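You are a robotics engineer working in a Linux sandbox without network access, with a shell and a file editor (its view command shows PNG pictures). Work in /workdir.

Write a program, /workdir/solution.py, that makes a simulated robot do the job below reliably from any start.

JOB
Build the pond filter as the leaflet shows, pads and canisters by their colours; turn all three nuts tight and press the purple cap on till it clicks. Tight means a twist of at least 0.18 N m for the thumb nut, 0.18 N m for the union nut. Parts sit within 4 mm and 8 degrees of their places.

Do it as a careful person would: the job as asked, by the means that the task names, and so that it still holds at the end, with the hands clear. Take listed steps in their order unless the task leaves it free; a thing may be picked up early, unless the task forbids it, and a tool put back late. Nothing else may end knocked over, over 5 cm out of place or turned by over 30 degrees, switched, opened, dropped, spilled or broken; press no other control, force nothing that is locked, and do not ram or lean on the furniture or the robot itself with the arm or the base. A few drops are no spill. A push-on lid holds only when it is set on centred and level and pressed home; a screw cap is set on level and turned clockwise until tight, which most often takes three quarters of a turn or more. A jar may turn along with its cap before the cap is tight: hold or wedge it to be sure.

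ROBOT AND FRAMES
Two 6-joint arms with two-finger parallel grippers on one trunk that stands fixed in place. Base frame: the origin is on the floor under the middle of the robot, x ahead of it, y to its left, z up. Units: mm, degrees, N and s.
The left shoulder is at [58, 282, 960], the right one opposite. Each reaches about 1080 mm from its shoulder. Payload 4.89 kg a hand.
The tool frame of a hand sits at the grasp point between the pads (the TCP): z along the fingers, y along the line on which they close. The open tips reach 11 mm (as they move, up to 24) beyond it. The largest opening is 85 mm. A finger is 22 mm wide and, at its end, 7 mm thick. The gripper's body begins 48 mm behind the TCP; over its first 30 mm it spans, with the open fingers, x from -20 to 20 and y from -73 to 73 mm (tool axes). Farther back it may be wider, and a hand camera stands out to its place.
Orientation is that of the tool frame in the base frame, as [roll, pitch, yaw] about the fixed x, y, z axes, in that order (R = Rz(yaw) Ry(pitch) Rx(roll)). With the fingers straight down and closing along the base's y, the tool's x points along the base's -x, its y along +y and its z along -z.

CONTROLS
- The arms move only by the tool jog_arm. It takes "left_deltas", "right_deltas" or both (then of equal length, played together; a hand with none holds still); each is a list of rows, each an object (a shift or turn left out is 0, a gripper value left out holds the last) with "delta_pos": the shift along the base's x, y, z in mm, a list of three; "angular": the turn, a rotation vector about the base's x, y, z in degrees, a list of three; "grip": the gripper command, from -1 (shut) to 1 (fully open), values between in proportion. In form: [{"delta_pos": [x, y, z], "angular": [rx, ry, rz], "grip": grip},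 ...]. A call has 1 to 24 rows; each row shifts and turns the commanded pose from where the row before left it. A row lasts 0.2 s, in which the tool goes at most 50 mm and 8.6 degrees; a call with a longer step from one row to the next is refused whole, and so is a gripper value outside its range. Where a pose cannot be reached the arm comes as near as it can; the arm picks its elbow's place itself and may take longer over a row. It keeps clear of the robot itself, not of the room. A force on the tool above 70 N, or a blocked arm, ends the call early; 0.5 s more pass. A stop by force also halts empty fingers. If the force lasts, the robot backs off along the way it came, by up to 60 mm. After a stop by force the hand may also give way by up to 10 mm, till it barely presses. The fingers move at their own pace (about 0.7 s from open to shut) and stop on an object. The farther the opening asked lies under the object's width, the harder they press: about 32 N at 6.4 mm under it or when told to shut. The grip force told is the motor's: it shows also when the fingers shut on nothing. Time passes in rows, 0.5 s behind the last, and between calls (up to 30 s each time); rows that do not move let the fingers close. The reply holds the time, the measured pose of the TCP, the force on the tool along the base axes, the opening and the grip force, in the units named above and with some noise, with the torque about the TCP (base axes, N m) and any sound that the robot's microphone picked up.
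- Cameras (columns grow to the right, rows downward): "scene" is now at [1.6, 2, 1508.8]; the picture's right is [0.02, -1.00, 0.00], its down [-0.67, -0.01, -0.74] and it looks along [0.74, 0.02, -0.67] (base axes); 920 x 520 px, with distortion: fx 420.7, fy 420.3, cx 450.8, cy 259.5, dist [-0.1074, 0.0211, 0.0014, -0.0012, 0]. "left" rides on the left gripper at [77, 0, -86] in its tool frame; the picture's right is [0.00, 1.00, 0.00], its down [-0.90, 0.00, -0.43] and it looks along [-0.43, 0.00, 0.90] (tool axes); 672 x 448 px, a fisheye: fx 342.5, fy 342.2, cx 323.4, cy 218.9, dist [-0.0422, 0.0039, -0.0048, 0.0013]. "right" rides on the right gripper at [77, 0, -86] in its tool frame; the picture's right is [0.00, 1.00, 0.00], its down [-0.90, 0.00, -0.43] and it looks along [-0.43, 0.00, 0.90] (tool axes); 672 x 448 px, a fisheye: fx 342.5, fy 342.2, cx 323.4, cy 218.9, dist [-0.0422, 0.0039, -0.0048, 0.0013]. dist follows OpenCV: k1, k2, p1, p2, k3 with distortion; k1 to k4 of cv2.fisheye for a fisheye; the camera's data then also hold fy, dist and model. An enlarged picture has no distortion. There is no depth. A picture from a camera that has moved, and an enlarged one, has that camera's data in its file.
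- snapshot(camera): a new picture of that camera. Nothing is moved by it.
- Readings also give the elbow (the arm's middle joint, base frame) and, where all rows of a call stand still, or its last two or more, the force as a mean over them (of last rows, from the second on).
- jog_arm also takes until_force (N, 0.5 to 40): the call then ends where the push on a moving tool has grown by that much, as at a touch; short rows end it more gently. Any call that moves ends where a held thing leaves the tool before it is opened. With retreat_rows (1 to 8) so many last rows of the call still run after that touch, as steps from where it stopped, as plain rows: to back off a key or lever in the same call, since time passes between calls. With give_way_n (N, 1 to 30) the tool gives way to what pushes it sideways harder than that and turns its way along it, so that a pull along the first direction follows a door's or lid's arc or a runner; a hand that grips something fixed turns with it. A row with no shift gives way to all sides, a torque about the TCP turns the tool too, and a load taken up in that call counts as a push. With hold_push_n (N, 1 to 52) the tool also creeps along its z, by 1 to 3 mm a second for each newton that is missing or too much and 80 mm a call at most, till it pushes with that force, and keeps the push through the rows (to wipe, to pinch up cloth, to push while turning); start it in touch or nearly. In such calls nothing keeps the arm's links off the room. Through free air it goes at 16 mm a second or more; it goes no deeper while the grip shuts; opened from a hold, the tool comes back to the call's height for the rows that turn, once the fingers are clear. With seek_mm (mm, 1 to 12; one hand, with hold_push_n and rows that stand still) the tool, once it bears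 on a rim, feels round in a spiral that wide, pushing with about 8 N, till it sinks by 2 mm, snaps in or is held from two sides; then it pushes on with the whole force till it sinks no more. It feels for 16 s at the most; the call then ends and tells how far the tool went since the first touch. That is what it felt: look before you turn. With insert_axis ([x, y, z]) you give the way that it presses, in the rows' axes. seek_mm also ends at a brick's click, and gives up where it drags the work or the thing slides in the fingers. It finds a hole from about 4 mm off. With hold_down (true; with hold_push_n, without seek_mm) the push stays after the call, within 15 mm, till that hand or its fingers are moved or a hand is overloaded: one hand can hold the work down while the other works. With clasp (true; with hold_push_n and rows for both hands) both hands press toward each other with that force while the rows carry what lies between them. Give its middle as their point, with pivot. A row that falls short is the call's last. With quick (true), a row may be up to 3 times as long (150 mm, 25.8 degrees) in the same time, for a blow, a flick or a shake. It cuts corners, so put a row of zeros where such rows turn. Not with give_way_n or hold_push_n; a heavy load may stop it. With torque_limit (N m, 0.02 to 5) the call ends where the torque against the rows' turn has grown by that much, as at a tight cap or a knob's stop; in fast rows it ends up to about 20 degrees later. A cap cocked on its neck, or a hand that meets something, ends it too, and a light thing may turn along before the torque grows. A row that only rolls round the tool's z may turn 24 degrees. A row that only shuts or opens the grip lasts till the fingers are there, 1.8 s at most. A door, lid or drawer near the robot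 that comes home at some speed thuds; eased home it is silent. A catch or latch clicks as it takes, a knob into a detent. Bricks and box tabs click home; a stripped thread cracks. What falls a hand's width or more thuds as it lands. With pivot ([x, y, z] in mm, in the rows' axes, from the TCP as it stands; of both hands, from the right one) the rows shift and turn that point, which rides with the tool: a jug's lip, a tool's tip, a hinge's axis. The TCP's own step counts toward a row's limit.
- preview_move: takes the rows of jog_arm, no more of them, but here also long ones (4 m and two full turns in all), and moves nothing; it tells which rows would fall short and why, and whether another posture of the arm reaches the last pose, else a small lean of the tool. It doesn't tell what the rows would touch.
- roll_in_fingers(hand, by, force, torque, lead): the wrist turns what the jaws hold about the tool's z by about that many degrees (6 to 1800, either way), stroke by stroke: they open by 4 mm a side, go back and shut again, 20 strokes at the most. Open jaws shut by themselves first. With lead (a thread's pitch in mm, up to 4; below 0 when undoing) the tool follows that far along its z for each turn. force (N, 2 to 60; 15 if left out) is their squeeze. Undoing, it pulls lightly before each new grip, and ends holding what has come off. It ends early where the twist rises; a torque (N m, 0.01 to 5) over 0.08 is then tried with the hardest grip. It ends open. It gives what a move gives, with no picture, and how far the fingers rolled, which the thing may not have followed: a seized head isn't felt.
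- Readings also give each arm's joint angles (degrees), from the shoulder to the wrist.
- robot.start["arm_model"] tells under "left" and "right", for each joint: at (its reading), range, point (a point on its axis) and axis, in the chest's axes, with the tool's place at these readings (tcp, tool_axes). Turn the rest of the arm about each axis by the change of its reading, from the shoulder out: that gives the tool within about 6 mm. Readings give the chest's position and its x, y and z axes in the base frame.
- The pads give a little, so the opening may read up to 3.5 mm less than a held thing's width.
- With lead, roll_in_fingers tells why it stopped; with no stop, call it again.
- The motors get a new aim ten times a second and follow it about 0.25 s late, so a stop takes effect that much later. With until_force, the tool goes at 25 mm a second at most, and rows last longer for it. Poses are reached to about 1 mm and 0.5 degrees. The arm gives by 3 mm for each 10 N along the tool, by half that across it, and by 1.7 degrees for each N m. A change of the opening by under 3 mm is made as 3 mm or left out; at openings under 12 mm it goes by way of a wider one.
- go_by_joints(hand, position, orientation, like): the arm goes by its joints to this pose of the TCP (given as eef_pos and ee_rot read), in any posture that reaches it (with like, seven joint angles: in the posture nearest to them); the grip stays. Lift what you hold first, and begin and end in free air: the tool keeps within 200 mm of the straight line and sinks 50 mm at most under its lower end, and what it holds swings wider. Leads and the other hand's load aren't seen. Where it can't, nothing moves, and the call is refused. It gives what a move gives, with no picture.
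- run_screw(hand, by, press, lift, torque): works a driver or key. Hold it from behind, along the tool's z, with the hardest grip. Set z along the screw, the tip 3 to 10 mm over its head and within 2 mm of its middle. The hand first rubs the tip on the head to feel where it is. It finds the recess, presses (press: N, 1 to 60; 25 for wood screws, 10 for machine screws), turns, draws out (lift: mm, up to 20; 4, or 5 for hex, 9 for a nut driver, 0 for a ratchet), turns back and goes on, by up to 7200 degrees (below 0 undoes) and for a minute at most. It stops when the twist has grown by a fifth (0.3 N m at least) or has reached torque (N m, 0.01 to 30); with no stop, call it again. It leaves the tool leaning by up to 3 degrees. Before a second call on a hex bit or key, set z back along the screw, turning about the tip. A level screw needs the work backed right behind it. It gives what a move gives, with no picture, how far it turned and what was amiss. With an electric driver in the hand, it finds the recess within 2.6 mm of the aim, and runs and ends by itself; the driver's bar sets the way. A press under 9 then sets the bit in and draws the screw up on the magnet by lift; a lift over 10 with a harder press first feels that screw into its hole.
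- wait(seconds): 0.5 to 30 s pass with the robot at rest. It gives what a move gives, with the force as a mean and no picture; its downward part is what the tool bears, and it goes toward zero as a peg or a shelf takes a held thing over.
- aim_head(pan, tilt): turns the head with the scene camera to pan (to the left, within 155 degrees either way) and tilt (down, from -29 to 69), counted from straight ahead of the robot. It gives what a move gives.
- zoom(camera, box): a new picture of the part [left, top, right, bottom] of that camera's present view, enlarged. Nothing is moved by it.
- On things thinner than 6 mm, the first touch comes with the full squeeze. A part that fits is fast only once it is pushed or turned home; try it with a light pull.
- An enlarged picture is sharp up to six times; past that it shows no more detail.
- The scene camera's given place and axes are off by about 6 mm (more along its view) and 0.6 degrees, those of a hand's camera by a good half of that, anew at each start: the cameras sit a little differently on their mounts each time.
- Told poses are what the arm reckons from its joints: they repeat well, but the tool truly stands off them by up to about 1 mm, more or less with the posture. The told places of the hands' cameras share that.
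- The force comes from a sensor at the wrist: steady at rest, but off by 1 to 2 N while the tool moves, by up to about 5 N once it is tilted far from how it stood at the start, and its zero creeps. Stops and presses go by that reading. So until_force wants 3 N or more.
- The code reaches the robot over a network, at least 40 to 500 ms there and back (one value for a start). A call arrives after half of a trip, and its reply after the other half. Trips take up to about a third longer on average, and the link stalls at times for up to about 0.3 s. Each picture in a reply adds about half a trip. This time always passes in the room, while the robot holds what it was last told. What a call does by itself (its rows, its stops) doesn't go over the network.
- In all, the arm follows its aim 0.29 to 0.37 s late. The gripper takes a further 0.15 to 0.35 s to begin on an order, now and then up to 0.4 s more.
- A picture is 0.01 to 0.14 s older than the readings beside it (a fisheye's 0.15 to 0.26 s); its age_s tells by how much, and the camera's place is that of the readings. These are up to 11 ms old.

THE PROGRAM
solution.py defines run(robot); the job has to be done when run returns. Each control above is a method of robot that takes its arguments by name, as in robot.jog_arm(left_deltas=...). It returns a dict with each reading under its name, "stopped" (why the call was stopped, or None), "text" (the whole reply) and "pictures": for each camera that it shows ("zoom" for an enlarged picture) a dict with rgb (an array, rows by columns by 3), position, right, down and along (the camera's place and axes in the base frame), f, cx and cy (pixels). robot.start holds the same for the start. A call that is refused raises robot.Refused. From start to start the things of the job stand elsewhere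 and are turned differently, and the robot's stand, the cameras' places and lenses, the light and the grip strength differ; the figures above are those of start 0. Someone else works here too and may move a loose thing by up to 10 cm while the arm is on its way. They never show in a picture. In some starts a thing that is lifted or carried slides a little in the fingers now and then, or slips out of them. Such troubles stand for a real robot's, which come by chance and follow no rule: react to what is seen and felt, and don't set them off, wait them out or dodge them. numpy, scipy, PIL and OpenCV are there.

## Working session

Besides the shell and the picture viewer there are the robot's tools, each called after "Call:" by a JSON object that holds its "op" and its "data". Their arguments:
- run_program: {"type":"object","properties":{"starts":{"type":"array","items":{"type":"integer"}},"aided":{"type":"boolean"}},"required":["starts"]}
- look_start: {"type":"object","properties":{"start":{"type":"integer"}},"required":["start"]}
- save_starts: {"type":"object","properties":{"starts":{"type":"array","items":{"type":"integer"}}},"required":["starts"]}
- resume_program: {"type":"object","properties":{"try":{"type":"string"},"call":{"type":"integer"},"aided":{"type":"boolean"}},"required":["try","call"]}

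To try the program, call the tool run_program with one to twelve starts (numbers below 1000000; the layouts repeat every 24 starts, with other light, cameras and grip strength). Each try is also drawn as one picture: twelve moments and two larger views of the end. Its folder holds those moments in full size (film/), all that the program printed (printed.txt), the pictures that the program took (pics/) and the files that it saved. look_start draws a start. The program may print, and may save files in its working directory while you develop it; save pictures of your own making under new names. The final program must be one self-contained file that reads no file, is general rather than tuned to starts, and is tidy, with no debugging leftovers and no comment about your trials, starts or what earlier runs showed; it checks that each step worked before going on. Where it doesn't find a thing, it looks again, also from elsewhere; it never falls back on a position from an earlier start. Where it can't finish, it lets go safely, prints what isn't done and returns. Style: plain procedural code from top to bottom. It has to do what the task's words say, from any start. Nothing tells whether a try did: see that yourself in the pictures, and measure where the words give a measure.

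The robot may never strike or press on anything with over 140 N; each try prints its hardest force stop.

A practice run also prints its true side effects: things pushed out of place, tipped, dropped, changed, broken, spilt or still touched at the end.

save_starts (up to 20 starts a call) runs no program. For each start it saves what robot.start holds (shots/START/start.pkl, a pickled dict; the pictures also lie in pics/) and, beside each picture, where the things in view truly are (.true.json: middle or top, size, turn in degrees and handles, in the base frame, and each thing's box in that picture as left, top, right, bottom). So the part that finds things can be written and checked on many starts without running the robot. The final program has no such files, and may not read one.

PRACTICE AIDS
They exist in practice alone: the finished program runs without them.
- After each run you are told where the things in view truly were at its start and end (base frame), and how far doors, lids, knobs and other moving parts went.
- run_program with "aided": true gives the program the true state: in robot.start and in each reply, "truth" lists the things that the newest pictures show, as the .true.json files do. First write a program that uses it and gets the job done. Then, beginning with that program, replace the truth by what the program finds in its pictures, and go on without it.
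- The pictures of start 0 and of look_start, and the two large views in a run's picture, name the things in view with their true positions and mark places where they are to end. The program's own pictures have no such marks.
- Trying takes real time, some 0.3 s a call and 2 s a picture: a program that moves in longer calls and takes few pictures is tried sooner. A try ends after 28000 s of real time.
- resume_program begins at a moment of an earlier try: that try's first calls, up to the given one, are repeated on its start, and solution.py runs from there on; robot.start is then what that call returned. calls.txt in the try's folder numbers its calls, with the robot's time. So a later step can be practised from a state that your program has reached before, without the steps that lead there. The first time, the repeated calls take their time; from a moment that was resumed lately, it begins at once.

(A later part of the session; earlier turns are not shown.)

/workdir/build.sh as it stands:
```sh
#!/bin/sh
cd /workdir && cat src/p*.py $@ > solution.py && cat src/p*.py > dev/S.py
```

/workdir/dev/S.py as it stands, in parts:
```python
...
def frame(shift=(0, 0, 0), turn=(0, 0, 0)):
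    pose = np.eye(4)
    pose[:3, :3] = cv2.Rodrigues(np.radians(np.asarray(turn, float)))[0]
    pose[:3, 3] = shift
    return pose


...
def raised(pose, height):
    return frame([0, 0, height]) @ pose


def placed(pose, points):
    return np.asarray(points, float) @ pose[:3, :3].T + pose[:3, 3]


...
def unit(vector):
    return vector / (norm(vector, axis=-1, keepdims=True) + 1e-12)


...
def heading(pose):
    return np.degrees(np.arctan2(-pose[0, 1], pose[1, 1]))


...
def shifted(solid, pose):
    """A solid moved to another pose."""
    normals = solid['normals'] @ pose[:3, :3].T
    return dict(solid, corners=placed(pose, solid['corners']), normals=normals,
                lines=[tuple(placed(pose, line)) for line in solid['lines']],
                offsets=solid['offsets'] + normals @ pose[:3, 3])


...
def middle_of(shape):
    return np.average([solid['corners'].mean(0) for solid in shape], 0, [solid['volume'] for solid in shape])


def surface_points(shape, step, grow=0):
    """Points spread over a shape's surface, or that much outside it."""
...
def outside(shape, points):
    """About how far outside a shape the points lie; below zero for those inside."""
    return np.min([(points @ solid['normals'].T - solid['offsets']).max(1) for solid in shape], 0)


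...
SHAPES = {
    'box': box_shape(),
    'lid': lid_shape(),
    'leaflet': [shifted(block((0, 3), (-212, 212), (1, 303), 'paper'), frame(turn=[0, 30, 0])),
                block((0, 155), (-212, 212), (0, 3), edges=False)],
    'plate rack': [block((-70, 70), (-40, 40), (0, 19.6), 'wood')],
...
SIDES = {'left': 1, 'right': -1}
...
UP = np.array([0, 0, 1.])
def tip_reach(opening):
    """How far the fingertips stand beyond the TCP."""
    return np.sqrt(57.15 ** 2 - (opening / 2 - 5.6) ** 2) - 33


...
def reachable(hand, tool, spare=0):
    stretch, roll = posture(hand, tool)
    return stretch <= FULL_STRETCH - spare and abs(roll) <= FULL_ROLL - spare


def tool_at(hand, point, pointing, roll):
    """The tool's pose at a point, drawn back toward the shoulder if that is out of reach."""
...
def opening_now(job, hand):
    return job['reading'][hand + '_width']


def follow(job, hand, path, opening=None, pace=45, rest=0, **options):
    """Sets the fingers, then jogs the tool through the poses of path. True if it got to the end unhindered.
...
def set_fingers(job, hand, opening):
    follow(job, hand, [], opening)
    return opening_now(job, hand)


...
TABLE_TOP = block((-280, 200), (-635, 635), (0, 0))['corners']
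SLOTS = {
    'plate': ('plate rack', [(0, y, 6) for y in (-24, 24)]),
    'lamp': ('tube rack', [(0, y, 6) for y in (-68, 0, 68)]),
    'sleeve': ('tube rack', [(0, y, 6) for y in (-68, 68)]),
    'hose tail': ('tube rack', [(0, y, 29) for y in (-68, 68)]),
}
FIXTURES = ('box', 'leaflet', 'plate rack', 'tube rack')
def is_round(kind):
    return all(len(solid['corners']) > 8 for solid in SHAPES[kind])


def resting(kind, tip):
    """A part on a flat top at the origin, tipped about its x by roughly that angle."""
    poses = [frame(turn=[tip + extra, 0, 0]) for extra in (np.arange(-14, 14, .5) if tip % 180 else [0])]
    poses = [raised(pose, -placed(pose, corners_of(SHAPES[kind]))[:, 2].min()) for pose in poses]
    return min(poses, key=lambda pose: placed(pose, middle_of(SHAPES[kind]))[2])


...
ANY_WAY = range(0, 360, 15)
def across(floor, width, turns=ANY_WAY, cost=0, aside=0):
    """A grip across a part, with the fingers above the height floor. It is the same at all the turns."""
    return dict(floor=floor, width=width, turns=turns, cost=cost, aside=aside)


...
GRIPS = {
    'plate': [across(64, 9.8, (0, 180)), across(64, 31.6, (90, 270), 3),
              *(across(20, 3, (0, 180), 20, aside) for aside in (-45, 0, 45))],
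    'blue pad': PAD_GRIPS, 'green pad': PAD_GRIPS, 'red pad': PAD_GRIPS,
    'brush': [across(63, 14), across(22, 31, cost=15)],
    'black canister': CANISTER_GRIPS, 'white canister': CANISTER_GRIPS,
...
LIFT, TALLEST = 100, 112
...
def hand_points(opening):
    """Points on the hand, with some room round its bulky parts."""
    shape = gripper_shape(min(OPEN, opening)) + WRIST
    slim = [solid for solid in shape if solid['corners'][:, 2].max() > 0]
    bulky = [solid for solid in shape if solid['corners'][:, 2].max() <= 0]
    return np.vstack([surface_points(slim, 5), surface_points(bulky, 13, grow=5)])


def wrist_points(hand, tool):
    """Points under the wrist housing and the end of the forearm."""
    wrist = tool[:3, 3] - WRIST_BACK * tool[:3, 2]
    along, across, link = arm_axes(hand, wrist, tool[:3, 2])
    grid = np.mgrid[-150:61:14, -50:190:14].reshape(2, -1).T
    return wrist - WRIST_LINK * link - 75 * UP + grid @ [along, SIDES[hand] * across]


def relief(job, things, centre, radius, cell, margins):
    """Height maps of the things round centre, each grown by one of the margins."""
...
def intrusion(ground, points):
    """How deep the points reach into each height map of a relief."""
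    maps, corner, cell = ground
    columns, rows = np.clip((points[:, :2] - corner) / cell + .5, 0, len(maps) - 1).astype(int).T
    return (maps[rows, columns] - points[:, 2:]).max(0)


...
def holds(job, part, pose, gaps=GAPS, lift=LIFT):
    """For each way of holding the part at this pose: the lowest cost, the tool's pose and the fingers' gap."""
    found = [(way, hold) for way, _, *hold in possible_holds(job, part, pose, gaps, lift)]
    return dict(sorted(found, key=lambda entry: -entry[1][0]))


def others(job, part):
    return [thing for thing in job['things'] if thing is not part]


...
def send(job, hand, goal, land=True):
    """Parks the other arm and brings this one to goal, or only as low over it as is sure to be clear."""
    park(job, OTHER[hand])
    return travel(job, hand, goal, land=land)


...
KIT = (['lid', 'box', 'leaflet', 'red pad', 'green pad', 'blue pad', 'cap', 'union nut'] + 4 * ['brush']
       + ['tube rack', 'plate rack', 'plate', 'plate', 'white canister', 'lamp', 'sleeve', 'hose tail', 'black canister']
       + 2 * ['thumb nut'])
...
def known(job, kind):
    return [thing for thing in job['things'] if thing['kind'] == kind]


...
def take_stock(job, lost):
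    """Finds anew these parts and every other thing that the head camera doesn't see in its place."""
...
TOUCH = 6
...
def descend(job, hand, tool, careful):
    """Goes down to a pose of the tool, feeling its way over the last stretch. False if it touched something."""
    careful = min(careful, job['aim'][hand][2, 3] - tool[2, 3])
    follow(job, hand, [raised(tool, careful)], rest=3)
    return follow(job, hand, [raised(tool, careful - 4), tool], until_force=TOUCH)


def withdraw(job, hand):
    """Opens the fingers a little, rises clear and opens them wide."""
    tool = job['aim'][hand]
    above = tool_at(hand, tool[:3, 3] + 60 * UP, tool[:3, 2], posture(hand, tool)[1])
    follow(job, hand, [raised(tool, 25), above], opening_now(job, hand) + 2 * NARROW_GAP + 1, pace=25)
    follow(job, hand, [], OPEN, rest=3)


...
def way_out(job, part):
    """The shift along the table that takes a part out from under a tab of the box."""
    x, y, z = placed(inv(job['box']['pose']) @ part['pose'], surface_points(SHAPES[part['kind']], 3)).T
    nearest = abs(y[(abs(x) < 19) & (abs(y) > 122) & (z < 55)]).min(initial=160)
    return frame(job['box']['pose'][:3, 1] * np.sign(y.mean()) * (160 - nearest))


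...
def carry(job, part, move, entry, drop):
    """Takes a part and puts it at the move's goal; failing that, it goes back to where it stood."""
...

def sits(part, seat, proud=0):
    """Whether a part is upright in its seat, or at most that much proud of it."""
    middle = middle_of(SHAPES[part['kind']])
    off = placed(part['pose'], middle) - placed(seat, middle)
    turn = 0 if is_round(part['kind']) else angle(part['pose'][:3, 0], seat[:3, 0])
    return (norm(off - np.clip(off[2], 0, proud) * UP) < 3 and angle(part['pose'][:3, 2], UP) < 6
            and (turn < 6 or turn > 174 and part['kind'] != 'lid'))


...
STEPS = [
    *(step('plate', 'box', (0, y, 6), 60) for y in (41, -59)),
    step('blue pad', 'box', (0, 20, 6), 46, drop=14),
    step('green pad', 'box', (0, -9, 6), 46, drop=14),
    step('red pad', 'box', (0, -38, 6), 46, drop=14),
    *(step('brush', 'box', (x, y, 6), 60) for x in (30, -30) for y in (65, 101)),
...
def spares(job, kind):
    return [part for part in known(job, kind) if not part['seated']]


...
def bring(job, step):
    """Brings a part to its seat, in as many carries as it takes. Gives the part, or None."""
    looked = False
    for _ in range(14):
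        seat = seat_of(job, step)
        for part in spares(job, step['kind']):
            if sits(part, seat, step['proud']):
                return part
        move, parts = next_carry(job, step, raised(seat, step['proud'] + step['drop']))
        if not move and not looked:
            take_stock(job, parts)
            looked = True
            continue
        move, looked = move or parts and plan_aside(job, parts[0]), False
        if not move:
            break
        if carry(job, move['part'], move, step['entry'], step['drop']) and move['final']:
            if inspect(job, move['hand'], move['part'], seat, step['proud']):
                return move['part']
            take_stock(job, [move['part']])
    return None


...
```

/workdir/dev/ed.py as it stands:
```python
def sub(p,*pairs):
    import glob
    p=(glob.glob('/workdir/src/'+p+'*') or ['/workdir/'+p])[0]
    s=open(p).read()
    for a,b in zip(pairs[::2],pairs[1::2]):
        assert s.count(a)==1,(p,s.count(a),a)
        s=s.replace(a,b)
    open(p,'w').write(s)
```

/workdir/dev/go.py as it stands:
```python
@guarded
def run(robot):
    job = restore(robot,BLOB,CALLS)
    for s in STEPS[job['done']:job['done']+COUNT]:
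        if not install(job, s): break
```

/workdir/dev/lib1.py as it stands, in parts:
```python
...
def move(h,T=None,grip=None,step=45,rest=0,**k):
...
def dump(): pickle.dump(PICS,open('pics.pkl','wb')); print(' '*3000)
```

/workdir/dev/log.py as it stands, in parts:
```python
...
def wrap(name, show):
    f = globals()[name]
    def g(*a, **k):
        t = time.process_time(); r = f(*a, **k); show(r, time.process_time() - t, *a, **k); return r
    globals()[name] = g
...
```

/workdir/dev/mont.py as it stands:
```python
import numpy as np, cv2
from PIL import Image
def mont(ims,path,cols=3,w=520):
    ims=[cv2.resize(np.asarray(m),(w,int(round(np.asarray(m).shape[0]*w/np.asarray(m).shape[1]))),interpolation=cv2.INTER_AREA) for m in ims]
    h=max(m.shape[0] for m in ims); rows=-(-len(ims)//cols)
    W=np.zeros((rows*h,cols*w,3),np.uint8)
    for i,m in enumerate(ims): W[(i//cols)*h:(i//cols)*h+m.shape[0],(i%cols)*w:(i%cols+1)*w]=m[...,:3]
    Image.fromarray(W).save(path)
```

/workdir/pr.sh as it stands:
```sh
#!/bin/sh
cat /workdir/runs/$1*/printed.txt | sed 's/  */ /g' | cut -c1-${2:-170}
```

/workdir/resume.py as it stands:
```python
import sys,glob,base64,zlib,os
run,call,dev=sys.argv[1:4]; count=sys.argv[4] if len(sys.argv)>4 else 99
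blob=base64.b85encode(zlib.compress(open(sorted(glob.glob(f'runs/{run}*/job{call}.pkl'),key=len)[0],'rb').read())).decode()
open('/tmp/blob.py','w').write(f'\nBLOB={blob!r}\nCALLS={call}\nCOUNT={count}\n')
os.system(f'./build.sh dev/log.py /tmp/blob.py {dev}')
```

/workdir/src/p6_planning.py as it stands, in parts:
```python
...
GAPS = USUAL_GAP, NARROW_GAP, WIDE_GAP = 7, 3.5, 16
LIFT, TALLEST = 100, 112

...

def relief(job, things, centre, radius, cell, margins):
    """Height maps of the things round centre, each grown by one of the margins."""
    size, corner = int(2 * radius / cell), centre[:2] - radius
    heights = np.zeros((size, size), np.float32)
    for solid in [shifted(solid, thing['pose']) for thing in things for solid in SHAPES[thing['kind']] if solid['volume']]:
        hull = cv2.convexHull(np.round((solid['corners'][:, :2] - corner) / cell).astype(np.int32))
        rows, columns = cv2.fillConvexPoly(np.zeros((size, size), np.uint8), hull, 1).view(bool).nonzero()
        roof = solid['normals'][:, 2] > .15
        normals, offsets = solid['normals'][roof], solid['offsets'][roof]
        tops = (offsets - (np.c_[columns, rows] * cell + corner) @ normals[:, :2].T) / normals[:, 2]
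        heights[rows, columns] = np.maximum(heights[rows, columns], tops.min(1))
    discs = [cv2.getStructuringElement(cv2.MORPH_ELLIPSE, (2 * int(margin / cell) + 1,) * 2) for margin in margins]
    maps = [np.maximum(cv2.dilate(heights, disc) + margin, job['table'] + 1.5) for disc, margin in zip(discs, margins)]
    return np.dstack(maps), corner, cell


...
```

View /workdir/pics/a.png

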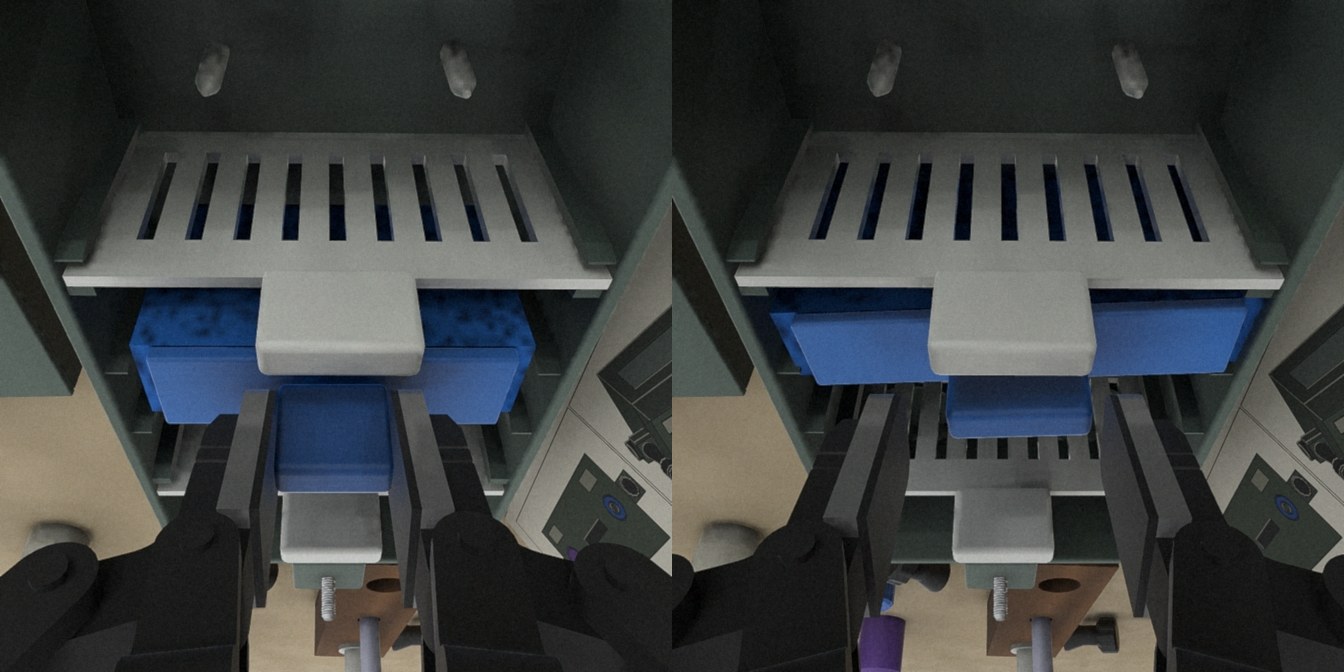

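```bash
cd /workdir/dev && cat g7.py && python - <<'EOF'
from ed import sub
sub('p6','''def across(floor, width, turns=ANY_WAY, cost=0, aside=0):
    """A grip across a part, with the fingers above the height floor. It is the same at all the turns."""
    return dict(floor=floor, width=width, turns=turns, cost=cost, aside=aside)
''','''def across(floor, width, turns=ANY_WAY, cost=0, aside=0, seats=True):
    """A grip across a part, with the fingers above the height floor. It is the same at all the turns."""
    return dict(floor=floor, width=width, turns=turns, cost=cost, aside=aside, seats=seats)
''','''    return dict(floor=None, width=width, turns=turns, cost=cost, aside=aside)
''','''    return across(None, width, turns, cost, aside)
''','''PAD_GRIPS = [across(64, 9.8, (0, 180)), *(across(64, 31.6, (90, 270), 25 + abs(aside), aside) for aside in (0, -8, 8)),
''','''# Held by its handle's narrow sides, a pad is squashed in length and would spring back askew in its seat.
PAD_GRIPS = [across(64, 9.8, (0, 180)),
             *(across(64, 31.6, (90, 270), 15 + abs(aside), aside, seats=False) for aside in (0, -8, 8)),
''','''    goals = [(0, seat, holds(job, part, seat, [NARROW_GAP], entry + 25))]
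''','''    last = holds(job, part, seat, [NARROW_GAP], entry + 25)
    goals = [(0, seat, {way: last[way] for way in last if GRIPS[kind][way[1]]['seats']})]
''')
sub('p8','''def withdraw(job, hand):
    """Opens the fingers a little, rises clear and opens them wide."""''','''def withdraw(job, hand, width=0):
    """Opens the fingers a little beyond what they hold, rises clear and opens them wide."""''',
'opening_now(job, hand) + 2 * NARROW_GAP + 1, pace=25)','max(opening_now(job, hand) + 8, width + 5), pace=25)',
'''            withdraw(job, hand)
            part['pose'] = raised''','''            withdraw(job, hand, move['width'])
            part['pose'] = raised''',
'(turn < 6 or turn > 174 and','(turn < 2 or turn > 178 and')
EOF
cd .. && ./build.sh
```

```text
from dv import *
import glob,collections
rng=np.random.default_rng(int(sys.argv[1])); N=int(sys.argv[2])
F=[f for f in glob.glob('/workdir/runs/02[2-9]_*/job*.pkl')]
bad=0;T0=time.time(); cnt=collections.Counter()
for it in range(N):
    while True:
        f=F[rng.integers(len(F))]; job=pickle.load(open(f,'rb'))
        if job['done']<len(STEPS): job['misgrips']=[]; break
    st=STEPS[job['done']]; kind=st['kind']; P=[p for p in known(job,kind) if not p['seated']]; p=P[rng.integers(len(P))]
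    tip=rng.choice([0,90,90,180] if kind in('cap','union nut') else [0] if kind=='lid' else [90] if kind in('plate','lamp','hose tail','thumb nut') else [0,90,90])
    o=p['pose'][:3,3].copy(); g=relief(job,others(job,p),o,300,1.5,[2]); pts=surface_points(SHAPES[kind],5)
    for _ in range(300):
        a=rng.uniform(0,6.28); T=frame([*(o[:2]+rng.uniform(30,110)*np.array([np.cos(a),np.sin(a)])),job['table']],[0,0,rng.uniform(0,360)])@resting(kind,tip)
        q=placed(T,pts); q[:,2]=job['table']+3
        if intrusion(g,q)[0]<0: break
    else: continue
    p['pose']=T; seat=known(job,st['on'])[0]['pose']@frame(st['at']); r=''; t0=time.time()
    for k in range(5):
        m=plan(job,p,raised(seat,st['drop']+st['proud']),st['entry'])
        if not m: r+=' NONE'; break
        r+=' %s%d/%d:%.0f'%(m['way'][0][0],m['way'][1],m['way'][2],m['cost']); p['pose']=m['goal']
        if m['final']: break
    cnt[k+1 if m and m['final'] else 0]+=1
    if not m or k>=2: print(f.split('/')[-2:],kind,tip,T[:3,3].round(),T[:3,2],r,'%.0fs'%(time.time()-t0),flush=True)
print(cnt,time.time()-T0)
```

```bash
cd /workdir/dev && grep -n "seats" ../src/*.py | cut -c1-140 && python - <<'EOF'
from ed import sub
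sub('p6','''def travel(job, hand, goal, load=None''','''def possible_pushes(job, part, course):
    """Yields each way to push a part along a course with shut fingertips: how far, the hand and the tool at the touch."""
    middle = placed(part['pose'], middle_of(SHAPES[part['kind']]))
    grounds = relief(job, others(job, part), middle, 500, 1.5, [2]), relief(job, [part], middle, 170, .5, [0])
    stations = np.outer(np.arange(-100, 80, 2), course)
    for hand, ahead, aside, roll in product(SIDES, (0, -.5, .5, 1), (0, -.5, .5, -1, 1), range(-90, 90, 30)):
        tool = tool_at(hand, middle, [ahead, aside, -1], roll) @ frame([0, 0, -tip_reach(0)])
        tool = raised(tool, job['table'] + 3 - placed(tool, hand_points(0))[:, 2].min())
        if reachable(hand, raised(tool, LIFT), 40):
            points = np.vstack([placed(tool, hand_points(0)), wrist_points(hand, tool)])
            touch = next((index for index, station in enumerate(stations) if intrusion(grounds[1], points + station) > 0), 0)
            free = takewhile(lambda station: intrusion(grounds[0], points + station) <= 0, stations[touch - 2:])
            yield 2 * len(list(free)) - 6, hand, frame(stations[touch]) @ tool


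def plan_push(job, part):
    """A push to a place where a part can be gripped: the hand, the tool at the touch, the course and the length."""
    points, options = placed(part['pose'], surface_points(SHAPES[part['kind']], 6)), []
    for turn in range(0, 360, 45):
        course = frame(turn=(turn + heading(part['pose'] @ frame(turn=[90 * (part['pose'][2, 2] < .7), 0, 0]))) * UP)[:3, 0]
        longest, hand, tool = max(possible_pushes(job, part, course), key=lambda push: min(push[0], 60), default=(0, 0, 0))
        for length in range(min(longest, 60) % 10, min(longest, 60) + 1, 10):
            if any(outside([solid for solid in SHAPES[thing['kind']] if solid['volume']],
                           placed(inv(thing['pose']), points + length * course)).min() < -1.9 for thing in others(job, part)):
                break
            options.append((len(holds(job, part, frame(length * course) @ part['pose'])), hand, tool, course, length))
    return max(options, key=lambda option: (option[0], option[-1]), default=[None])


def travel(job, hand, goal, load=None''')
sub('p1','from functools import cache\n','from functools import cache\nfrom itertools import product, takewhile\n')
EOF
cd .. && ./build.sh && cd dev && cat > g8.py <<'EOF'
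from dv import *
import glob,collections
rng=np.random.default_rng(int(sys.argv[1])); N=int(sys.argv[2])
F=sorted(glob.glob('/workdir/runs/02[2-8]_*/job*.pkl'))
def hits(job,p,T,pts):
    q=placed(T,pts)
    return [t for t in others(job,p) if norm(t['pose'][:2,3]-T[:2,3])<400 and outside([s for s in SHAPES[t['kind']] if s['volume']],placed(inv(t['pose']),q)).min()<0.3]
def sample():
  while True:
    f=F[rng.integers(len(F))]; job=pickle.load(open(f,'rb'))
    if job['done']>=len(STEPS): continue
    job['misgrips']=[]; st=STEPS[job['done']]; kind=st['kind']; P=spares(job,kind)
    if not is_round(kind) or not P or len(job['things'])<len(KIT) or sum(t['seated'] for t in job['things'])<job['done']+1: continue
    p=P[rng.integers(len(P))]; R=resting(kind,90); R=frame(-placed(R,middle_of(SHAPES[kind]))*[1,1,0])@R; pts=surface_points(SHAPES[kind],3)
    a=rng.uniform(0,360); d=frame(turn=[0,0,a])[:3,0]; o=np.r_[p['pose'][:2,3],job['table']]; flip=180*rng.integers(2)
    for s in range(40,450,8):
        T=frame(o+s*d,[0,0,a+flip])@R; h=hits(job,p,T,pts[::7])
        if h: break
    if not h or s==40 or not(h[0]['kind'] in FIXTURES or h[0]['seated']): continue
    hd=heading(h[0]['pose']); a2=hd+np.round((a-hd)/90)*90; c=o+(s-35)*d; d=frame(turn=[0,0,a2])[:3,0]; a2+=rng.normal(0,8)*rng.integers(3)
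    for s in range(0,80):
        if hits(job,p,frame(c+s*d,[0,0,a2+flip])@R,pts): break
    if s in(0,79): continue
    p['pose']=frame(c+(s-1-rng.exponential(4))*d,[0,0,a2+flip])@R
    return f,job,p,h[0]['kind']
cnt=collections.Counter(); cases=[]
for it in range(N):
    f,job,p,h=sample(); job['things']=[t for t in job['things'] if t is p or t['seated'] or t['kind'] in FIXTURES or t['kind'] in SLOTS]
    n=len(holds(job,p,p['pose'])); cnt[h,bool(n)]+=1
    if not n:
        t=time.time(); r=plan_push(job,p); cases.append((job,p))
        print(p['kind'],h,placed(inv(known(job,h)[0]['pose'])@p['pose'],middle_of(SHAPES[p['kind']])).round(),p['pose'][:3,2],r[0],*((r[1],r[2][:3,2],r[3],r[4]) if len(r)>1 else ()),'%.0fs'%(time.time()-t),flush=True)
print(cnt); pickle.dump(cases,open(f'/tmp/cases{sys.argv[1]}.pkl','wb'))
EOF
export OPENBLAS_NUM_THREADS=1; (timeout 550 python g8.py 1 60 > /tmp/o1 2>&1 & timeout 550 python g8.py 2 60 > /tmp/o2 2>&1; wait); cat /tmp/o1 /tmp/o2 | sed 's/  */ /g'
```

```text
../src/p6_planning.py:8:def across(floor, width, turns=ANY_WAY, cost=0, aside=0, seats=True):
../src/p6_planning.py:10:    return dict(floor=floor, width=width, turns=turns, cost=cost, aside=aside, seats=seats)
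../src/p6_planning.py:20:             *(across(64, 31.6, (90, 270), 15 + abs(aside), aside, seats=False) for aside in (0, -8, 8)),
../src/p6_planning.py:201:    goals = [(0, seat, {way: last[way] for way in last if GRIPS[kind][way[1]]['seats']})]
Traceback (most recent call last):
 File "/workdir/dev/g8.py", line 32, in <module>
 print(p['kind'],h,placed(inv(known(job,h)[0]['pose'])@p['pose'],middle_of(SHAPES[p['kind']])).round(),p['pose'][:3,2],r[0],*((r[1],r[2][:3,2],r[3],r[4]) if len(r)>1 else ()),'%.0fs'%(time.time()-t),flush=True)
 ~~~~^^^^^^
TypeError: 'int' object is not subscriptable
Traceback (most recent call last):
 File "/workdir/dev/g8.py", line 32, in <module>
 print(p['kind'],h,placed(inv(known(job,h)[0]['pose'])@p['pose'],middle_of(SHAPES[p['kind']])).round(),p['pose'][:3,2],r[0],*((r[1],r[2][:3,2],r[3],r[4]) if len(r)>1 else ()),'%.0fs'%(time.time()-t),flush=True)
 ~~~~^^^^^^
TypeError: 'int' object is not subscriptable
```

```bash
cd /workdir/dev && python - <<'EOF'
from ed import sub
sub('p6','range(min(longest, 60) % 10, min(longest, 60) + 1, 10)','range(min(longest, 60), 3, -10)[::-1]')
sub('dev/g8.py',"print(p['kind'],h,","print(p['kind'],p['pose'][:2,3].round(),h,")
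EOF
cd .. && ./build.sh && cd dev; export OPENBLAS_NUM_THREADS=1; (timeout 550 python g8.py 1 60 > /tmp/o1 2>&1 & timeout 550 python g8.py 2 60 > /tmp/o2 2>&1; wait); cat /tmp/o1 /tmp/o2 | sed 's/  */ /g'
```

```text
brush [1104. 208.] leaflet [-11. 236. 14.] [-0.24 -0.97 -0.05] None 1s
brush [793. 245.] box [-66. 142. 14.] [ 1. -0.07 -0.05] 21 left [ 0. -0.45 -0.89] [-0.75 -0.66 0. ] 20 8s
union nut [1062. -217.] leaflet [ 63. -226. 17.] [1. 0.04 0. ] 0 right [ 0.67 0.33 -0.67] [-0.04 1. 0. ] 8 2s
brush [1043. 275.] leaflet [ 25. 241. 14.] [ 0.93 0.37 -0.05] 20 left [ 0.58 -0.58 -0.58] [-0.92 0.39 0. ] 60 7s
brush [970. 143.] box [ 49. 149. 14.] [-0.99 0.16 -0.05] 12 left [ 0.33 -0.67 -0.67] [-0.99 0.16 0. ] 60 6s
thumb nut [1132. -316.] leaflet [ 115. -233. 13.] [-0.96 0.28 0.05] None 1s
brush [980. 380.] plate rack [96. -2. 14.] [-0.23 0.97 -0.05] 64 left [ 0.58 0.58 -0.58] [0.52 0.85 0. ] 30 8s
brush [952. 216.] box [ 58. 184. 14.] [-0.11 -0.99 -0.05] 0 left [ 0.33 -0.67 -0.67] [0.78 0.62 0. ] 44 4s
brush [782. 493.] plate rack [-67. -57. 14.] [ 0.92 0.39 -0.05] 30 left [ 0. 0.71 -0.71] [-0.92 -0.39 0. ] 60 8s
brush [1121. 275.] leaflet [-16. 200. 13.] [-0.53 -0.85 -0.05] None 1s
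thumb nut [1090. -316.] leaflet [ 76. -234. 13.] [-0.81 0.58 0.05] 2 right [ 0.58 0.58 -0.58] [-0.99 -0.16 0. ] 38 4s
thumb nut [1060. -294.] leaflet [ 39. -234. 13.] [-0.99 0.1 0.05] 0 right [ 0.41 0.41 -0.82] [-0.99 0.1 0. ] 38 3s
brush [797. 419.] plate rack [84. 38. 14.] [ 0.35 0.94 -0.05] 71 left [ 0.71 0. -0.71] [-0.42 0.91 0. ] 60 10s
union nut [1079. -213.] leaflet [ 64. -228. 17.] [-0.8 -0.6 0. ] 0 right [ 0.67 0.33 -0.67] [-0.6 0.8 0. ] 8 2s
brush [875. 642.] plate rack [-0. 57. 14.] [-0.96 -0.27 -0.05] 15 left [ 0. 0. -1.] [-0.96 -0.28 0. ] 60 7s
brush [935. 243.] box [ 27. 147. 14.] [ 0.99 0.16 -0.05] 0 left [ 0.33 -0.67 -0.67] [-0.99 -0.16 0. ] 50 3s
brush [1090. 237.] leaflet [107. 240. 14.] [ 0.98 0.17 -0.05] None 1s
cap [1046. -48.] leaflet [ 98. -230. 19.] [ 1. -0.03 0. ] None 2s
union nut [ 896. -143.] box [ -3. -143. 18.] [-1. -0. 0.] None 4s
brush [1046. 385.] leaflet [-15. 220. 14.] [ 0.12 0.99 -0.05] 49 left [ 0.71 0. -0.71] [-0.79 -0.61 0. ] 60 8s
thumb nut [894. -72.] tube rack [ 47. -92. 13.] [-0.09 -0.99 0.05] 6 left [ 0.71 0. -0.71] [0.09 1. 0. ] 40 7s
brush [1080. 236.] leaflet [-14. 178. 13.] [ 0.1 0.99 -0.05] 0 left [ 0.67 -0.33 -0.67] [-0.11 -0.99 0. ] 52 3s
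brush [785. 443.] plate rack [23. 58. 14.] [ 0.92 -0.38 -0.05] 25 left [ 0. 0. -1.] [-0.92 0.38 0. ] 60 9s
thumb nut [ 824. -140.] box [ -38. -139. 13.] [1. 0. 0.05] 0 right [ 0.33 0.67 -0.67] [1. 0. 0.] 46 6s
Counter({('tube rack', True): 17, ('leaflet', False): 12, ('plate rack', True): 12, ('box', False): 6, ('plate rack', False): 5, ('leaflet', True): 4, ('box', True): 3, ('tube rack', False): 1})
cap [1122. -211.] leaflet [ 0. -240. 19.] [-0.59 0.81 0. ] None 2s
cap [1069. -105.] leaflet [ -22. -133. 19.] [0.08 1. 0. ] None 1s
brush [949. 489.] plate rack [-37. 62. 14.] [ 0.89 -0.45 -0.05] 33 left [ 0.33 0.67 -0.67] [-0.95 -0.31 0. ] 22 6s
brush [1115. 278.] leaflet [ 98. 227. 14.] [ 0.99 0.13 -0.05] None 1s
brush [873. 566.] plate rack [ -4. -61. 14.] [-1. -0.07 -0.05] 25 left [ 0. -0.71 -0.71] [1. 0.07 0. ] 60 6s
brush [916. 277.] plate rack [ 25. -57. 14.] [-0.99 0.09 -0.05] 16 left [ 0. 0. -1.] [-1. 0.09 0. ] 60 7s
brush [983. 238.] box [ 62. 142. 14.] [-0.99 0.15 -0.05] 4 left [ 0.33 -0.67 -0.67] [-0.99 0.15 0. ] 60 5s
union nut [832. -94.] box [ -66. -144. 18.] [-1. -0. 0.] 47 left [ 0.45 0. -0.89] [-0.71 0.71 0. ] 60 11s
cap [1065. -87.] leaflet [ -7. -234. 20.] [0.75 0.66 0. ] None 2s
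brush [942. 245.] box [ 20. 145. 14.] [-1. -0. -0.05] 0 left [ 0.33 -0.67 -0.67] [-1. -0. 0.] 24 4s
black canister [ 809. -271.] tube rack [-56. -1. 19.] [ 0.23 -0.97 0. ] 2 right [ 0.45 0. -0.89] [-0.23 0.97 0. ] 30 7s
brush [816. 250.] box [-43. 146. 14.] [ 0.99 -0.15 -0.05] 0 left [ 0. -0.71 -0.71] [ 0.99 -0.15 0. ] 56 7s
thumb nut [851. -41.] box [ -39. -163. 13.] [0. 1. 0.05] 0 left [ 0.67 0.33 -0.67] [0. 1. 0.] 30 6s
cap [ 997. -227.] leaflet [ 10. -236. 19.] [ 1. -0.08 0. ] 14 right [ 0.41 0.41 -0.82] [-1. 0.08 0. ] 40 8s
thumb nut [1135. -149.] leaflet [ 65. -231. 13.] [-1. -0.02 0.05] None 2s
brush [964. 476.] plate rack [87. 32. 14.] [-0. -1. -0.05] 44 left [ 0.58 -0.58 -0.58] [0. 1. 0.] 60 7s
brush [1004. 135.] box [ 83. 138. 14.] [-1. 0.07 -0.05] 0 left [ 0.33 -0.67 -0.67] [-1. 0.07 0. ] 60 4s
cap [832. -54.] box [ -37. -152. 20.] [1. 0.08 0. ] 0 left [ 0.67 0.33 -0.67] [1. 0.08 0. ] 40 8s
thumb nut [1132. -305.] leaflet [ 112. -229. 13.] [-1. 0.06 0.05] None 1s
brush [799. 457.] plate rack [23. 58. 14.] [ 1. -0.08 -0.05] 26 left [ 0. 0. -1.] [-1. 0.08 0. ] 60 8s
cap [ 971. -127.] box [ 60. -180. 20.] [-0.99 -0.15 0. ] 0 right [ 0.41 0.41 -0.82] [-0.99 -0.15 0. ] 12 3s
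sleeve [ 847. -250.] tube rack [-48. 21. 14.] [-0. 1. 0.04] 20 left [ 0.41 -0.41 -0.82] [-0. 1. 0.] 60 10s
white canister [ 822. -318.] tube rack [-60. 12. 19.] [-0.34 0.94 0. ] 48 left [ 0.67 -0.33 -0.67] [-0.34 0.94 0. ] 60 8s
brush [1088. 316.] leaflet [-14. 196. 13.] [-0.12 -0.99 -0.05] 0 left [ 0.67 -0.33 -0.67] [-0.12 -0.99 0. ] 52 4s
brush [780. 394.] plate rack [-92. 15. 14.] [-0.15 -0.99 -0.05] 97 left [ 0.67 -0.33 -0.67] [-0.81 -0.59 0. ] 30 11s
sleeve [ 813. -265.] tube rack [54. 60. 14.] [ 0.1 -0.99 0.04] 57 right [ 0. -0.71 -0.71] [ 0.1 -1. 0. ] 60 10s
union nut [ 840. -153.] box [ -59. -152. 18.] [-1. 0.01 0. ] 37 right [ 0.67 0.33 -0.67] [-0.7 0.72 0. ] 60 10s
brush [1117. 336.] leaflet [-12. 216. 14.] [-0.19 -0.98 -0.05] None 1s
hose tail [1061. -108.] leaflet [ -11. -120. 10.] [ 0.16 -0.98 -0.14] None 2s
sleeve [ 893. -336.] tube rack [-48. -88. 14.] [-0.29 0.96 0.04] 88 right [ 0.67 0.33 -0.67] [-0.88 0.47 0. ] 50 10s
brush [1080. 281.] leaflet [-27. 223. 13.] [-0.24 0.97 -0.05] 40 left [ 0.67 -0.33 -0.67] [-0.97 -0.24 0. ] 60 7s
Counter({('plate rack', True): 12, ('leaflet', False): 11, ('tube rack', True): 11, ('box', False): 9, ('plate rack', False): 6, ('tube rack', False): 5, ('leaflet', True): 3, ('box', True): 3})
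```

```bash
cd /workdir/dev && python - <<'EOF'
import re
p='/workdir/src/p6_planning.py'; s=open(p).read()
a=s.index('def possible_pushes'); b=s.index('def travel')
s=s[:a]+'''def longest_push(job, part, course):
    """How far shut fingertips can push a part along a course on the table, with which hand and from which pose."""
    middle = placed(part['pose'], middle_of(SHAPES[part['kind']]))
    ground, footing = (relief(job, others(job, part), middle, 500, 1.5, [2], under) for under in (np.inf, UNDER_TAB))
    itself = relief(job, [part], middle, 170, .5, [0])
    stations, pushes = np.outer(np.arange(-100, 80, 2), course), [(0, None, None)]
    for aside, ahead, roll, hand in product((0, -.5, .5, -1, 1), (0, .5, -.5, 1, 1.4), (0, -30, 30, -60, 60, 90), SIDES):
        tool = tool_at(hand, middle, [ahead, aside, -1], roll)
        tool[:3, 3] = middle - tip_reach(0) * tool[:3, 2]
        tool = raised(tool, job['table'] + 3 - placed(tool, hand_points(0))[:, 2].min())
        if reachable(hand, tool, 10):
            points = np.vstack([placed(tool, hand_points(0)), wrist_points(hand, tool)])
            low = points[:, 2] < job['table'] + UNDER_TAB
            first = np.argmax([intrusion(itself, points[low] + station) > 0 for station in stations]) - 3
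            start = frame(stations[first]) @ tool
            if first >= 0 and intrusion(ground, points + stations[first]) <= 0 and reachable(hand, raised(start, 60), 4):
                free = takewhile(lambda station: intrusion(footing, points[low] + station) <= 0
                                 and intrusion(ground, points[~low] + station) <= 0, stations[first:first + 39])
                pushes.append((2 * len(list(free)) - 8, hand, start))
    return max(pushes, key=lambda push: push[0])


def plan_push(job, part):
    """A push to where a part can be gripped, or at least has more room: the hand, its start and its shift."""
    shape, options = SHAPES[part['kind']], [(-np.inf, None, None, None)]
    walls = [shifted(solid, thing['pose']) for thing in others(job, part) for solid in SHAPES[thing['kind']] if solid['volume']]
    axis = unit(part['pose'][:3, 2 if abs(part['pose'][2, 2]) < .7 else 0] * [1, 1, 0])
    for course in (frame(turn=turn * UP)[:3, :3] @ axis for turn in range(0, 360, 30)):
        longest, hand, start = longest_push(job, part, course)
        for length in range(longest, 7, -20)[::-1]:
            pose = frame(length * course) @ part['pose']
            room = outside(walls, placed(pose, surface_points(shape, 6)))
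            place = placed(inv(job['box']['pose']) @ pose, middle_of(shape))
            if room.min() < -2 - .15 * length or place[0] < TABLE_TOP[0, 0] or abs(place[1]) > TABLE_TOP[-1, 1]:
                break
            worth = 30 * np.log1p(len(holds(job, part, pose))) + room.mean() - .3 * place[0]
            options.append((worth, hand, start, (length + 6) * course))
    return max(options, key=lambda option: option[0])[1:]


'''+s[b:]
open(p,'w').write(s)
from ed import sub
sub('p6','''def relief(job, things, centre, radius, cell, margins):
    """Height maps of the things round centre, each grown by one of the margins."""''','''def relief(job, things, centre, radius, cell, margins, under=np.inf):
    """Height maps of the things round centre, each grown by one of the margins. What hangs higher than under is left out."""''',
'''    for solid in [shifted(solid, thing['pose']) for thing in things for solid in SHAPES[thing['kind']] if solid['volume']]:
''','''    for solid in [solid for solid in solids_of(things) if solid['corners'][:, 2].min() < job['table'] + under]:
''','''def relief(job''','''def solids_of(things):
    return [shifted(solid, thing['pose']) for thing in things for solid in SHAPES[thing['kind']] if solid['volume']]


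def relief(job''','''    shape, options = SHAPES[part['kind']], [(-np.inf, None, None, None)]
    walls = [shifted(solid, thing['pose']) for thing in others(job, part) for solid in SHAPES[thing['kind']] if solid['volume']]
''','''    shape, walls, options = SHAPES[part['kind']], solids_of(others(job, part)), [(-np.inf, None, None, None)]
''','LIFT, TALLEST = 100, 112','LIFT, TALLEST, UNDER_TAB = 100, 112, 54')
sub('p8','(z < 55)','(z < UNDER_TAB)')
EOF
cd .. && ./build.sh && cd dev && cat > g9.py <<'EOF'
from dv import *
ok=0;C=pickle.load(open(f'/tmp/cases{sys.argv[1]}.pkl','rb'))
for i,(job,p) in enumerate(C):
    if len(sys.argv)>2 and str(i) not in sys.argv[2:]: continue
    t=time.time(); mid=lambda:placed(inv(job['box']['pose'])@p['pose'],middle_of(SHAPES[p['kind']]))[:2].round(); r=[i,p['kind'],mid(),p['pose'][:2,2]]; n=0
    for k in range(3):
        hand,start,shift=plan_push(job,p)
        if not hand: r+=['NONE']; break
        p['pose']=frame(shift-6*unit(shift))@p['pose']; n=len(holds(job,p,p['pose'])); r+=[mid(),n]
        if n: break
    ok+=n>0
    if not n or k: print(*r,'%.0fs'%(time.time()-t),flush=True)
print(ok,len(C))
EOF
export OPENBLAS_NUM_THREADS=1; (timeout 570 python g9.py 1 > /tmp/o1 2>&1 & timeout 570 python g9.py 2 > /tmp/o2 2>&1; wait); cat /tmp/o1 /tmp/o2 | sed 's/  */ /g'
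```

```text
0 brush [206. 177.] [-0.24 -0.97] [156. 226.] 0 [105. 275.] 49 22s
2 union nut [ 182. -266.] [1. 0.04] [ 178. -259.] 0 [ 177. -239.] 0 NONE 16s
5 thumb nut [ 216. -308.] [-0.96 0.28] NONE 5s
9 brush [214. 148.] [-0.53 -0.85] [177. 89.] 0 [154. 52.] 0 [147. 48.] 0 17s
11 thumb nut [ 142. -291.] [-0.99 0.1 ] [ 122. -289.] 0 [ 102. -287.] 1 18s
13 union nut [ 182. -268.] [-0.8 -0.6] [ 175. -258.] 0 [ 173. -240.] 0 NONE 20s
15 brush [ 27. 147.] [0.99 0.16] [-42. 136.] 0 [-14. 159.] 0 [-83. 148.] 12 42s
16 brush [232. 143.] [0.98 0.17] [241. 145.] 0 NONE 7s
17 cap [ 178. -148.] [ 1. -0.03] NONE 4s
18 union nut [ -3. -143.] [-1. -0.] [ -3. -133.] 0 NONE 29s
21 brush [193. 118.] [0.1 0.99] [159. 71.] 0 [152. 1.] 0 [151. -9.] 0 27s
23 thumb nut [ -38. -139.] [1. 0.] [ -18. -151.] 0 [ -73. -119.] 0 [ -83. -125.] 0 57s
15 24
0 cap [ 219. -243.] [-0.59 0.81] NONE 2s
1 cap [ 181. -183.] [0.08 1. ] [ 181. -175.] 0 [ 187. -167.] 0 [ 197. -152.] 0 10s
3 brush [256. 233.] [0.99 0.13] NONE 2s
8 cap [ 193. -222.] [0.75 0.66] NONE 3s
9 brush [ 20. 145.] [-1. -0.] [-20. 145.] 0 [-73. 114.] 36 26s
14 thumb nut [ 217. -149.] [-1. -0.02] NONE 3s
18 thumb nut [ 214. -304.] [-1. 0.06] NONE 5s
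20 cap [ 60. -180.] [-0.99 -0.15] [ 48. -182.] 0 [ 43. -176.] 2 26s
23 brush [194. 136.] [-0.12 -0.99] [167. 200.] 0 [111. 242.] 44 30s
27 brush [221. 305.] [-0.19 -0.98] [155. 282.] 0 [ 89. 259.] 51 31s
28 hose tail [ 175. -231.] [ 0.16 -0.98] NONE 6s
24 31
```

```bash
cd /workdir/dev && python - <<'EOF'
from ed import sub
sub('p6','''    """How far shut fingertips can push a part along a course on the table, with which hand and from which pose."""''',
'''    """How far shut fingertips can push a part along the table; with it the hand, where it comes down and where it touches."""''',
'[(0, None, None)]','[(0, None, None, None)]',
'''            first = np.argmax([intrusion(itself, points[low] + station) > 0 for station in stations]) - 3
            start = frame(stations[first]) @ tool
            if first >= 0 and intrusion(ground, points + stations[first]) <= 0 and reachable(hand, raised(start, 60), 4):
                free = takewhile(lambda station: intrusion(footing, points[low] + station) <= 0
                                 and intrusion(ground, points[~low] + station) <= 0, stations[first:first + 39])
                pushes.append((2 * len(list(free)) - 8, hand, start))
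''','''            touch = np.argmax([intrusion(itself, points[low] + station) > 0 for station in stations])
            first = next((index for index in range(touch - 3, 0, -1) if intrusion(ground, points + stations[index]) <= 0), 0)
            if first and reachable(hand, frame(stations[first] + 60 * UP) @ tool, 4):
                free = takewhile(lambda station: intrusion(footing, points[low] + station) <= 0
                                 and intrusion(ground, points[~low] + station) <= 0, stations[first:touch + 36])
                length = 2 * (first + len(list(free)) - 1 - touch)
                pushes.append((length, hand, frame(stations[first]) @ tool, frame(stations[touch]) @ tool))
''','the hand, its start and its shift."""','the hand, its start and its end."""',
'longest, hand, start = longest_push','longest, hand, start, touch = longest_push',
'(length + 6) * course))','frame(length * course) @ touch))')
sub('p8','''def sits(part''','''def push(job, part):
    """Pushes a part that can't be gripped where it lies to a better place. False if there is no way to."""
    hand, start, end = plan_push(job, part)
    if not hand or not send(job, hand, raised(start, 60), land=False):
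        return False
    set_fingers(job, hand, 0)
    if travel(job, hand, raised(start, 60)) and descend(job, hand, start, 60):
        follow(job, hand, [end], until_force=TOUCH)
        follow(job, hand, [start], pace=15)
    follow(job, hand, [raised(start, 60)], pace=25)
    withdraw(job, hand)
    take_stock(job, [part])
    return True


def sits(part''')
sub('p9','''        if not move:
            break
        if carry(job''','''        if not move and not (parts and push(job, parts[0])):
            break
        if move and carry(job''')
sub('dev/g9.py',"hand,start,shift=plan_push(job,p)","hand,start,end=plan_push(job,p)","p['pose']=frame(shift-6*unit(shift))@p['pose']","c=unit((end-start)[:3,3]); p['pose']=frame((end-longest_push(job,p,c)[3])[:3,3])@p['pose']")
EOF
cd .. && ./build.sh && cd dev; export OPENBLAS_NUM_THREADS=1; (timeout 570 python g9.py 1 15 18 23 > /tmp/o1 2>&1 & timeout 570 python g9.py 2 9 20 > /tmp/o2 2>&1; wait); cat /tmp/o1 /tmp/o2 | sed 's/  */ /g'; cd ..; python resume.py 028_start11 262 dev/go.py 1
```

```text
15 brush [ 27. 147.] [0.99 0.16] [-42. 136.] 0 [-14. 159.] 0 [-83. 148.] 12 54s
18 union nut [ -3. -143.] [-1. -0.] [ -3. -133.] 0 NONE 40s
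23 thumb nut [ -38. -139.] [1. 0.] [ -73. -119.] 0 [ -83. -125.] 0 [-144. -90.] 32 85s
2 24
9 brush [ 20. 145.] [-1. -0.] [-20. 145.] 0 [-73. 114.] 36 41s
20 cap [ 60. -180.] [-0.99 -0.15] [ 48. -182.] 0 [ 66. -189.] 2 35s
2 31
```

Call:
{"op": "resume_program", "data": {"try": "028_start11", "call": 262, "aided": true}}

```text
start 11: the program ran to its end; ended at 887 s after 102 calls; force stops 0; side effects: none; picture: runs/032_start11/film.png
truly, at the start (base frame, mm): filter brush middle [814.0, 519.0, 781.0], turned -44.0 degrees; filter brush middle [822.0, 432.0, 781.0], turned -119.0 degrees; filter brush middle [696.0, 501.0, 781.0], turned -63.0 degrees; filter brush middle [669.0, 441.0, 781.0], turned -77.0 degrees; slotted plate middle [942.0, 525.0, 787.0], turned -91.0 degrees; slotted plate middle [941.0, 477.0, 787.0], turned -91.0 degrees; coarse foam pad middle [854.0, 366.0, 781.0], turned -80.0 degrees; medium foam pad middle [935.0, 293.0, 781.0], turned 99.0 degrees; fine foam pad middle [705.0, 333.0, 781.0], turned -121.0 degrees; zeolite canister middle [756.0, -96.0, 781.0], turned -160.0 degrees; carbon canister middle [653.0, -152.0, 781.0], turned 163.0 degrees; filter lid middle [700.0, 114.0, 769.0], turned -93.0 degrees; quartz sleeve middle [967.0, -95.0, 792.0], turned 173.0 degrees; ultraviolet lamp middle [865.0, -187.0, 796.0], turned -85.0 degrees; hose tail middle [871.0, -255.0, 794.0], turned -85.0 degrees; thumb nut middle [675.0, -338.0, 753.0], turned -3.0 degrees
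truly, at the end (base frame, mm): filter brush middle [920.0, 165.0, 787.0], turned -150.0 degrees; filter brush middle [860.0, 165.0, 787.0], turned -179.0 degrees; filter brush middle [920.0, 200.0, 787.0], turned -18.0 degrees; filter brush middle [860.0, 200.0, 787.0], turned -114.0 degrees; slotted plate middle [890.0, 41.0, 787.0], turned -90.0 degrees; slotted plate middle [890.0, 140.0, 787.0], turned -90.0 degrees; coarse foam pad middle [889.0, 120.0, 787.0], turned -90.0 degrees; medium foam pad middle [891.0, 91.0, 787.0], turned 90.0 degrees; fine foam pad middle [890.0, 62.0, 787.0], turned -90.0 degrees; zeolite canister middle [756.0, -96.0, 781.0], turned -160.0 degrees; carbon canister middle [653.0, -152.0, 781.0], turned 163.0 degrees; filter lid middle [700.0, 114.0, 769.0], turned -93.0 degrees; quartz sleeve middle [967.0, -95.0, 792.0], turned 173.0 degrees; ultraviolet lamp middle [865.0, -187.0, 796.0], turned -85.0 degrees; hose tail middle [871.0, -255.0, 794.0], turned -85.0 degrees; thumb nut middle [675.0, -338.0, 753.0], turned -3.0 degrees
```

```bash
cd /workdir && ./pr.sh 032 | grep -v '^ m '
```

```text
 plan brush [852. 242. 756.] None 0.7s
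 SCOUR 2 brush [845. 260.] 0.91 [892. 245. 756.] t90 TRUE[-0.2 -0.1 -0.1] y-85 t90 4s
 plan brush [851. 242. 756.] None 0.6s
 ASIDE None
 SCOUR 8 brush [885. 260.] 0.95 [949. 241. 755.] t90 TRUE[-0.2 0.5 0.6] y-96 t90 4s
 plan brush [908. 245. 756.] None 0.6s
 SCOUR 14 brush [885. 260.] 0.94 [949. 241. 756.] t91 TRUE[0.1 0.5 0.1] y-96 t90 4s
 plan brush [908. 245. 756.] None 0.6s
 ASIDE None
 SCOUR 20 brush [925. 220.] 0.91 [965. 240. 756.] t90 TRUE[0. 0.1 0.3] y-90 t90 4s
 plan brush [924. 240. 756.] ('46.3', ('left', 0, -105), np.False_, [693.0, 413.0, 756.0]) 16.8s
 take True brush ('left', 0, -105) 13.7 40.4 call 339
 lower True [0.2 0.1 2.6] [-1.3, -0.7, 1.8] True 13.3 call 345
 plan brush [693. 413. 759.] ('15.6', ('left', 0, -45), True, [860.0, 201.0, 746.0]) 0.8s
 take True brush ('left', 0, -45) 14.0 40.9 call 354
 lower True [-0. -0.4 0.2] [-1.4, 0.5, 5.6] False 14.0 call 361
 inspect True brush [-0.2 -0.2 0.1] 0.2 TRUE[-0.4 -0.7 -0.3] y-114 t0
== brush (-30, 101, 6) True call 364 t=887
 
```

```bash
cd /workdir && cat >> dev/log.py <<'EOF'
wrap('plan_push', lambda r, t, job, part: print('  PUSH', r[0], *([r[1][:3,3].round(), r[1][:3,2], (r[2]-r[1])[:3,3].round()] if r[0] else []), '%.0fs'%t))
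EOF
ls runs/026_start14/ | tr '\n' ' '; python -c "
import pickle;j=pickle.load(open('runs/026_start14/job514.pkl','rb'));print(j['done'],[(t['kind'],t['seated']) for t in j['things'] if not t['seated']])"; python resume.py 026_start14 514 dev/go.py 2
```

```text
calls.txt film film.png job165.pkl job181.pkl job212.pkl job229.pkl job245.pkl job261.pkl job277.pkl job293.pkl job309.pkl job325.pkl job363.pkl job424.pkl job478.pkl job51.pkl job514.pkl job550.pkl job611.pkl job627.pkl job691.pkl job90.pkl leaflet.jpg log.pkl pics printed.txt solution.py 14 [('leaflet', False), ('cap', False), ('union nut', False), ('tube rack', False), ('plate rack', False), ('lamp', False), ('sleeve', False), ('hose tail', False)]
```

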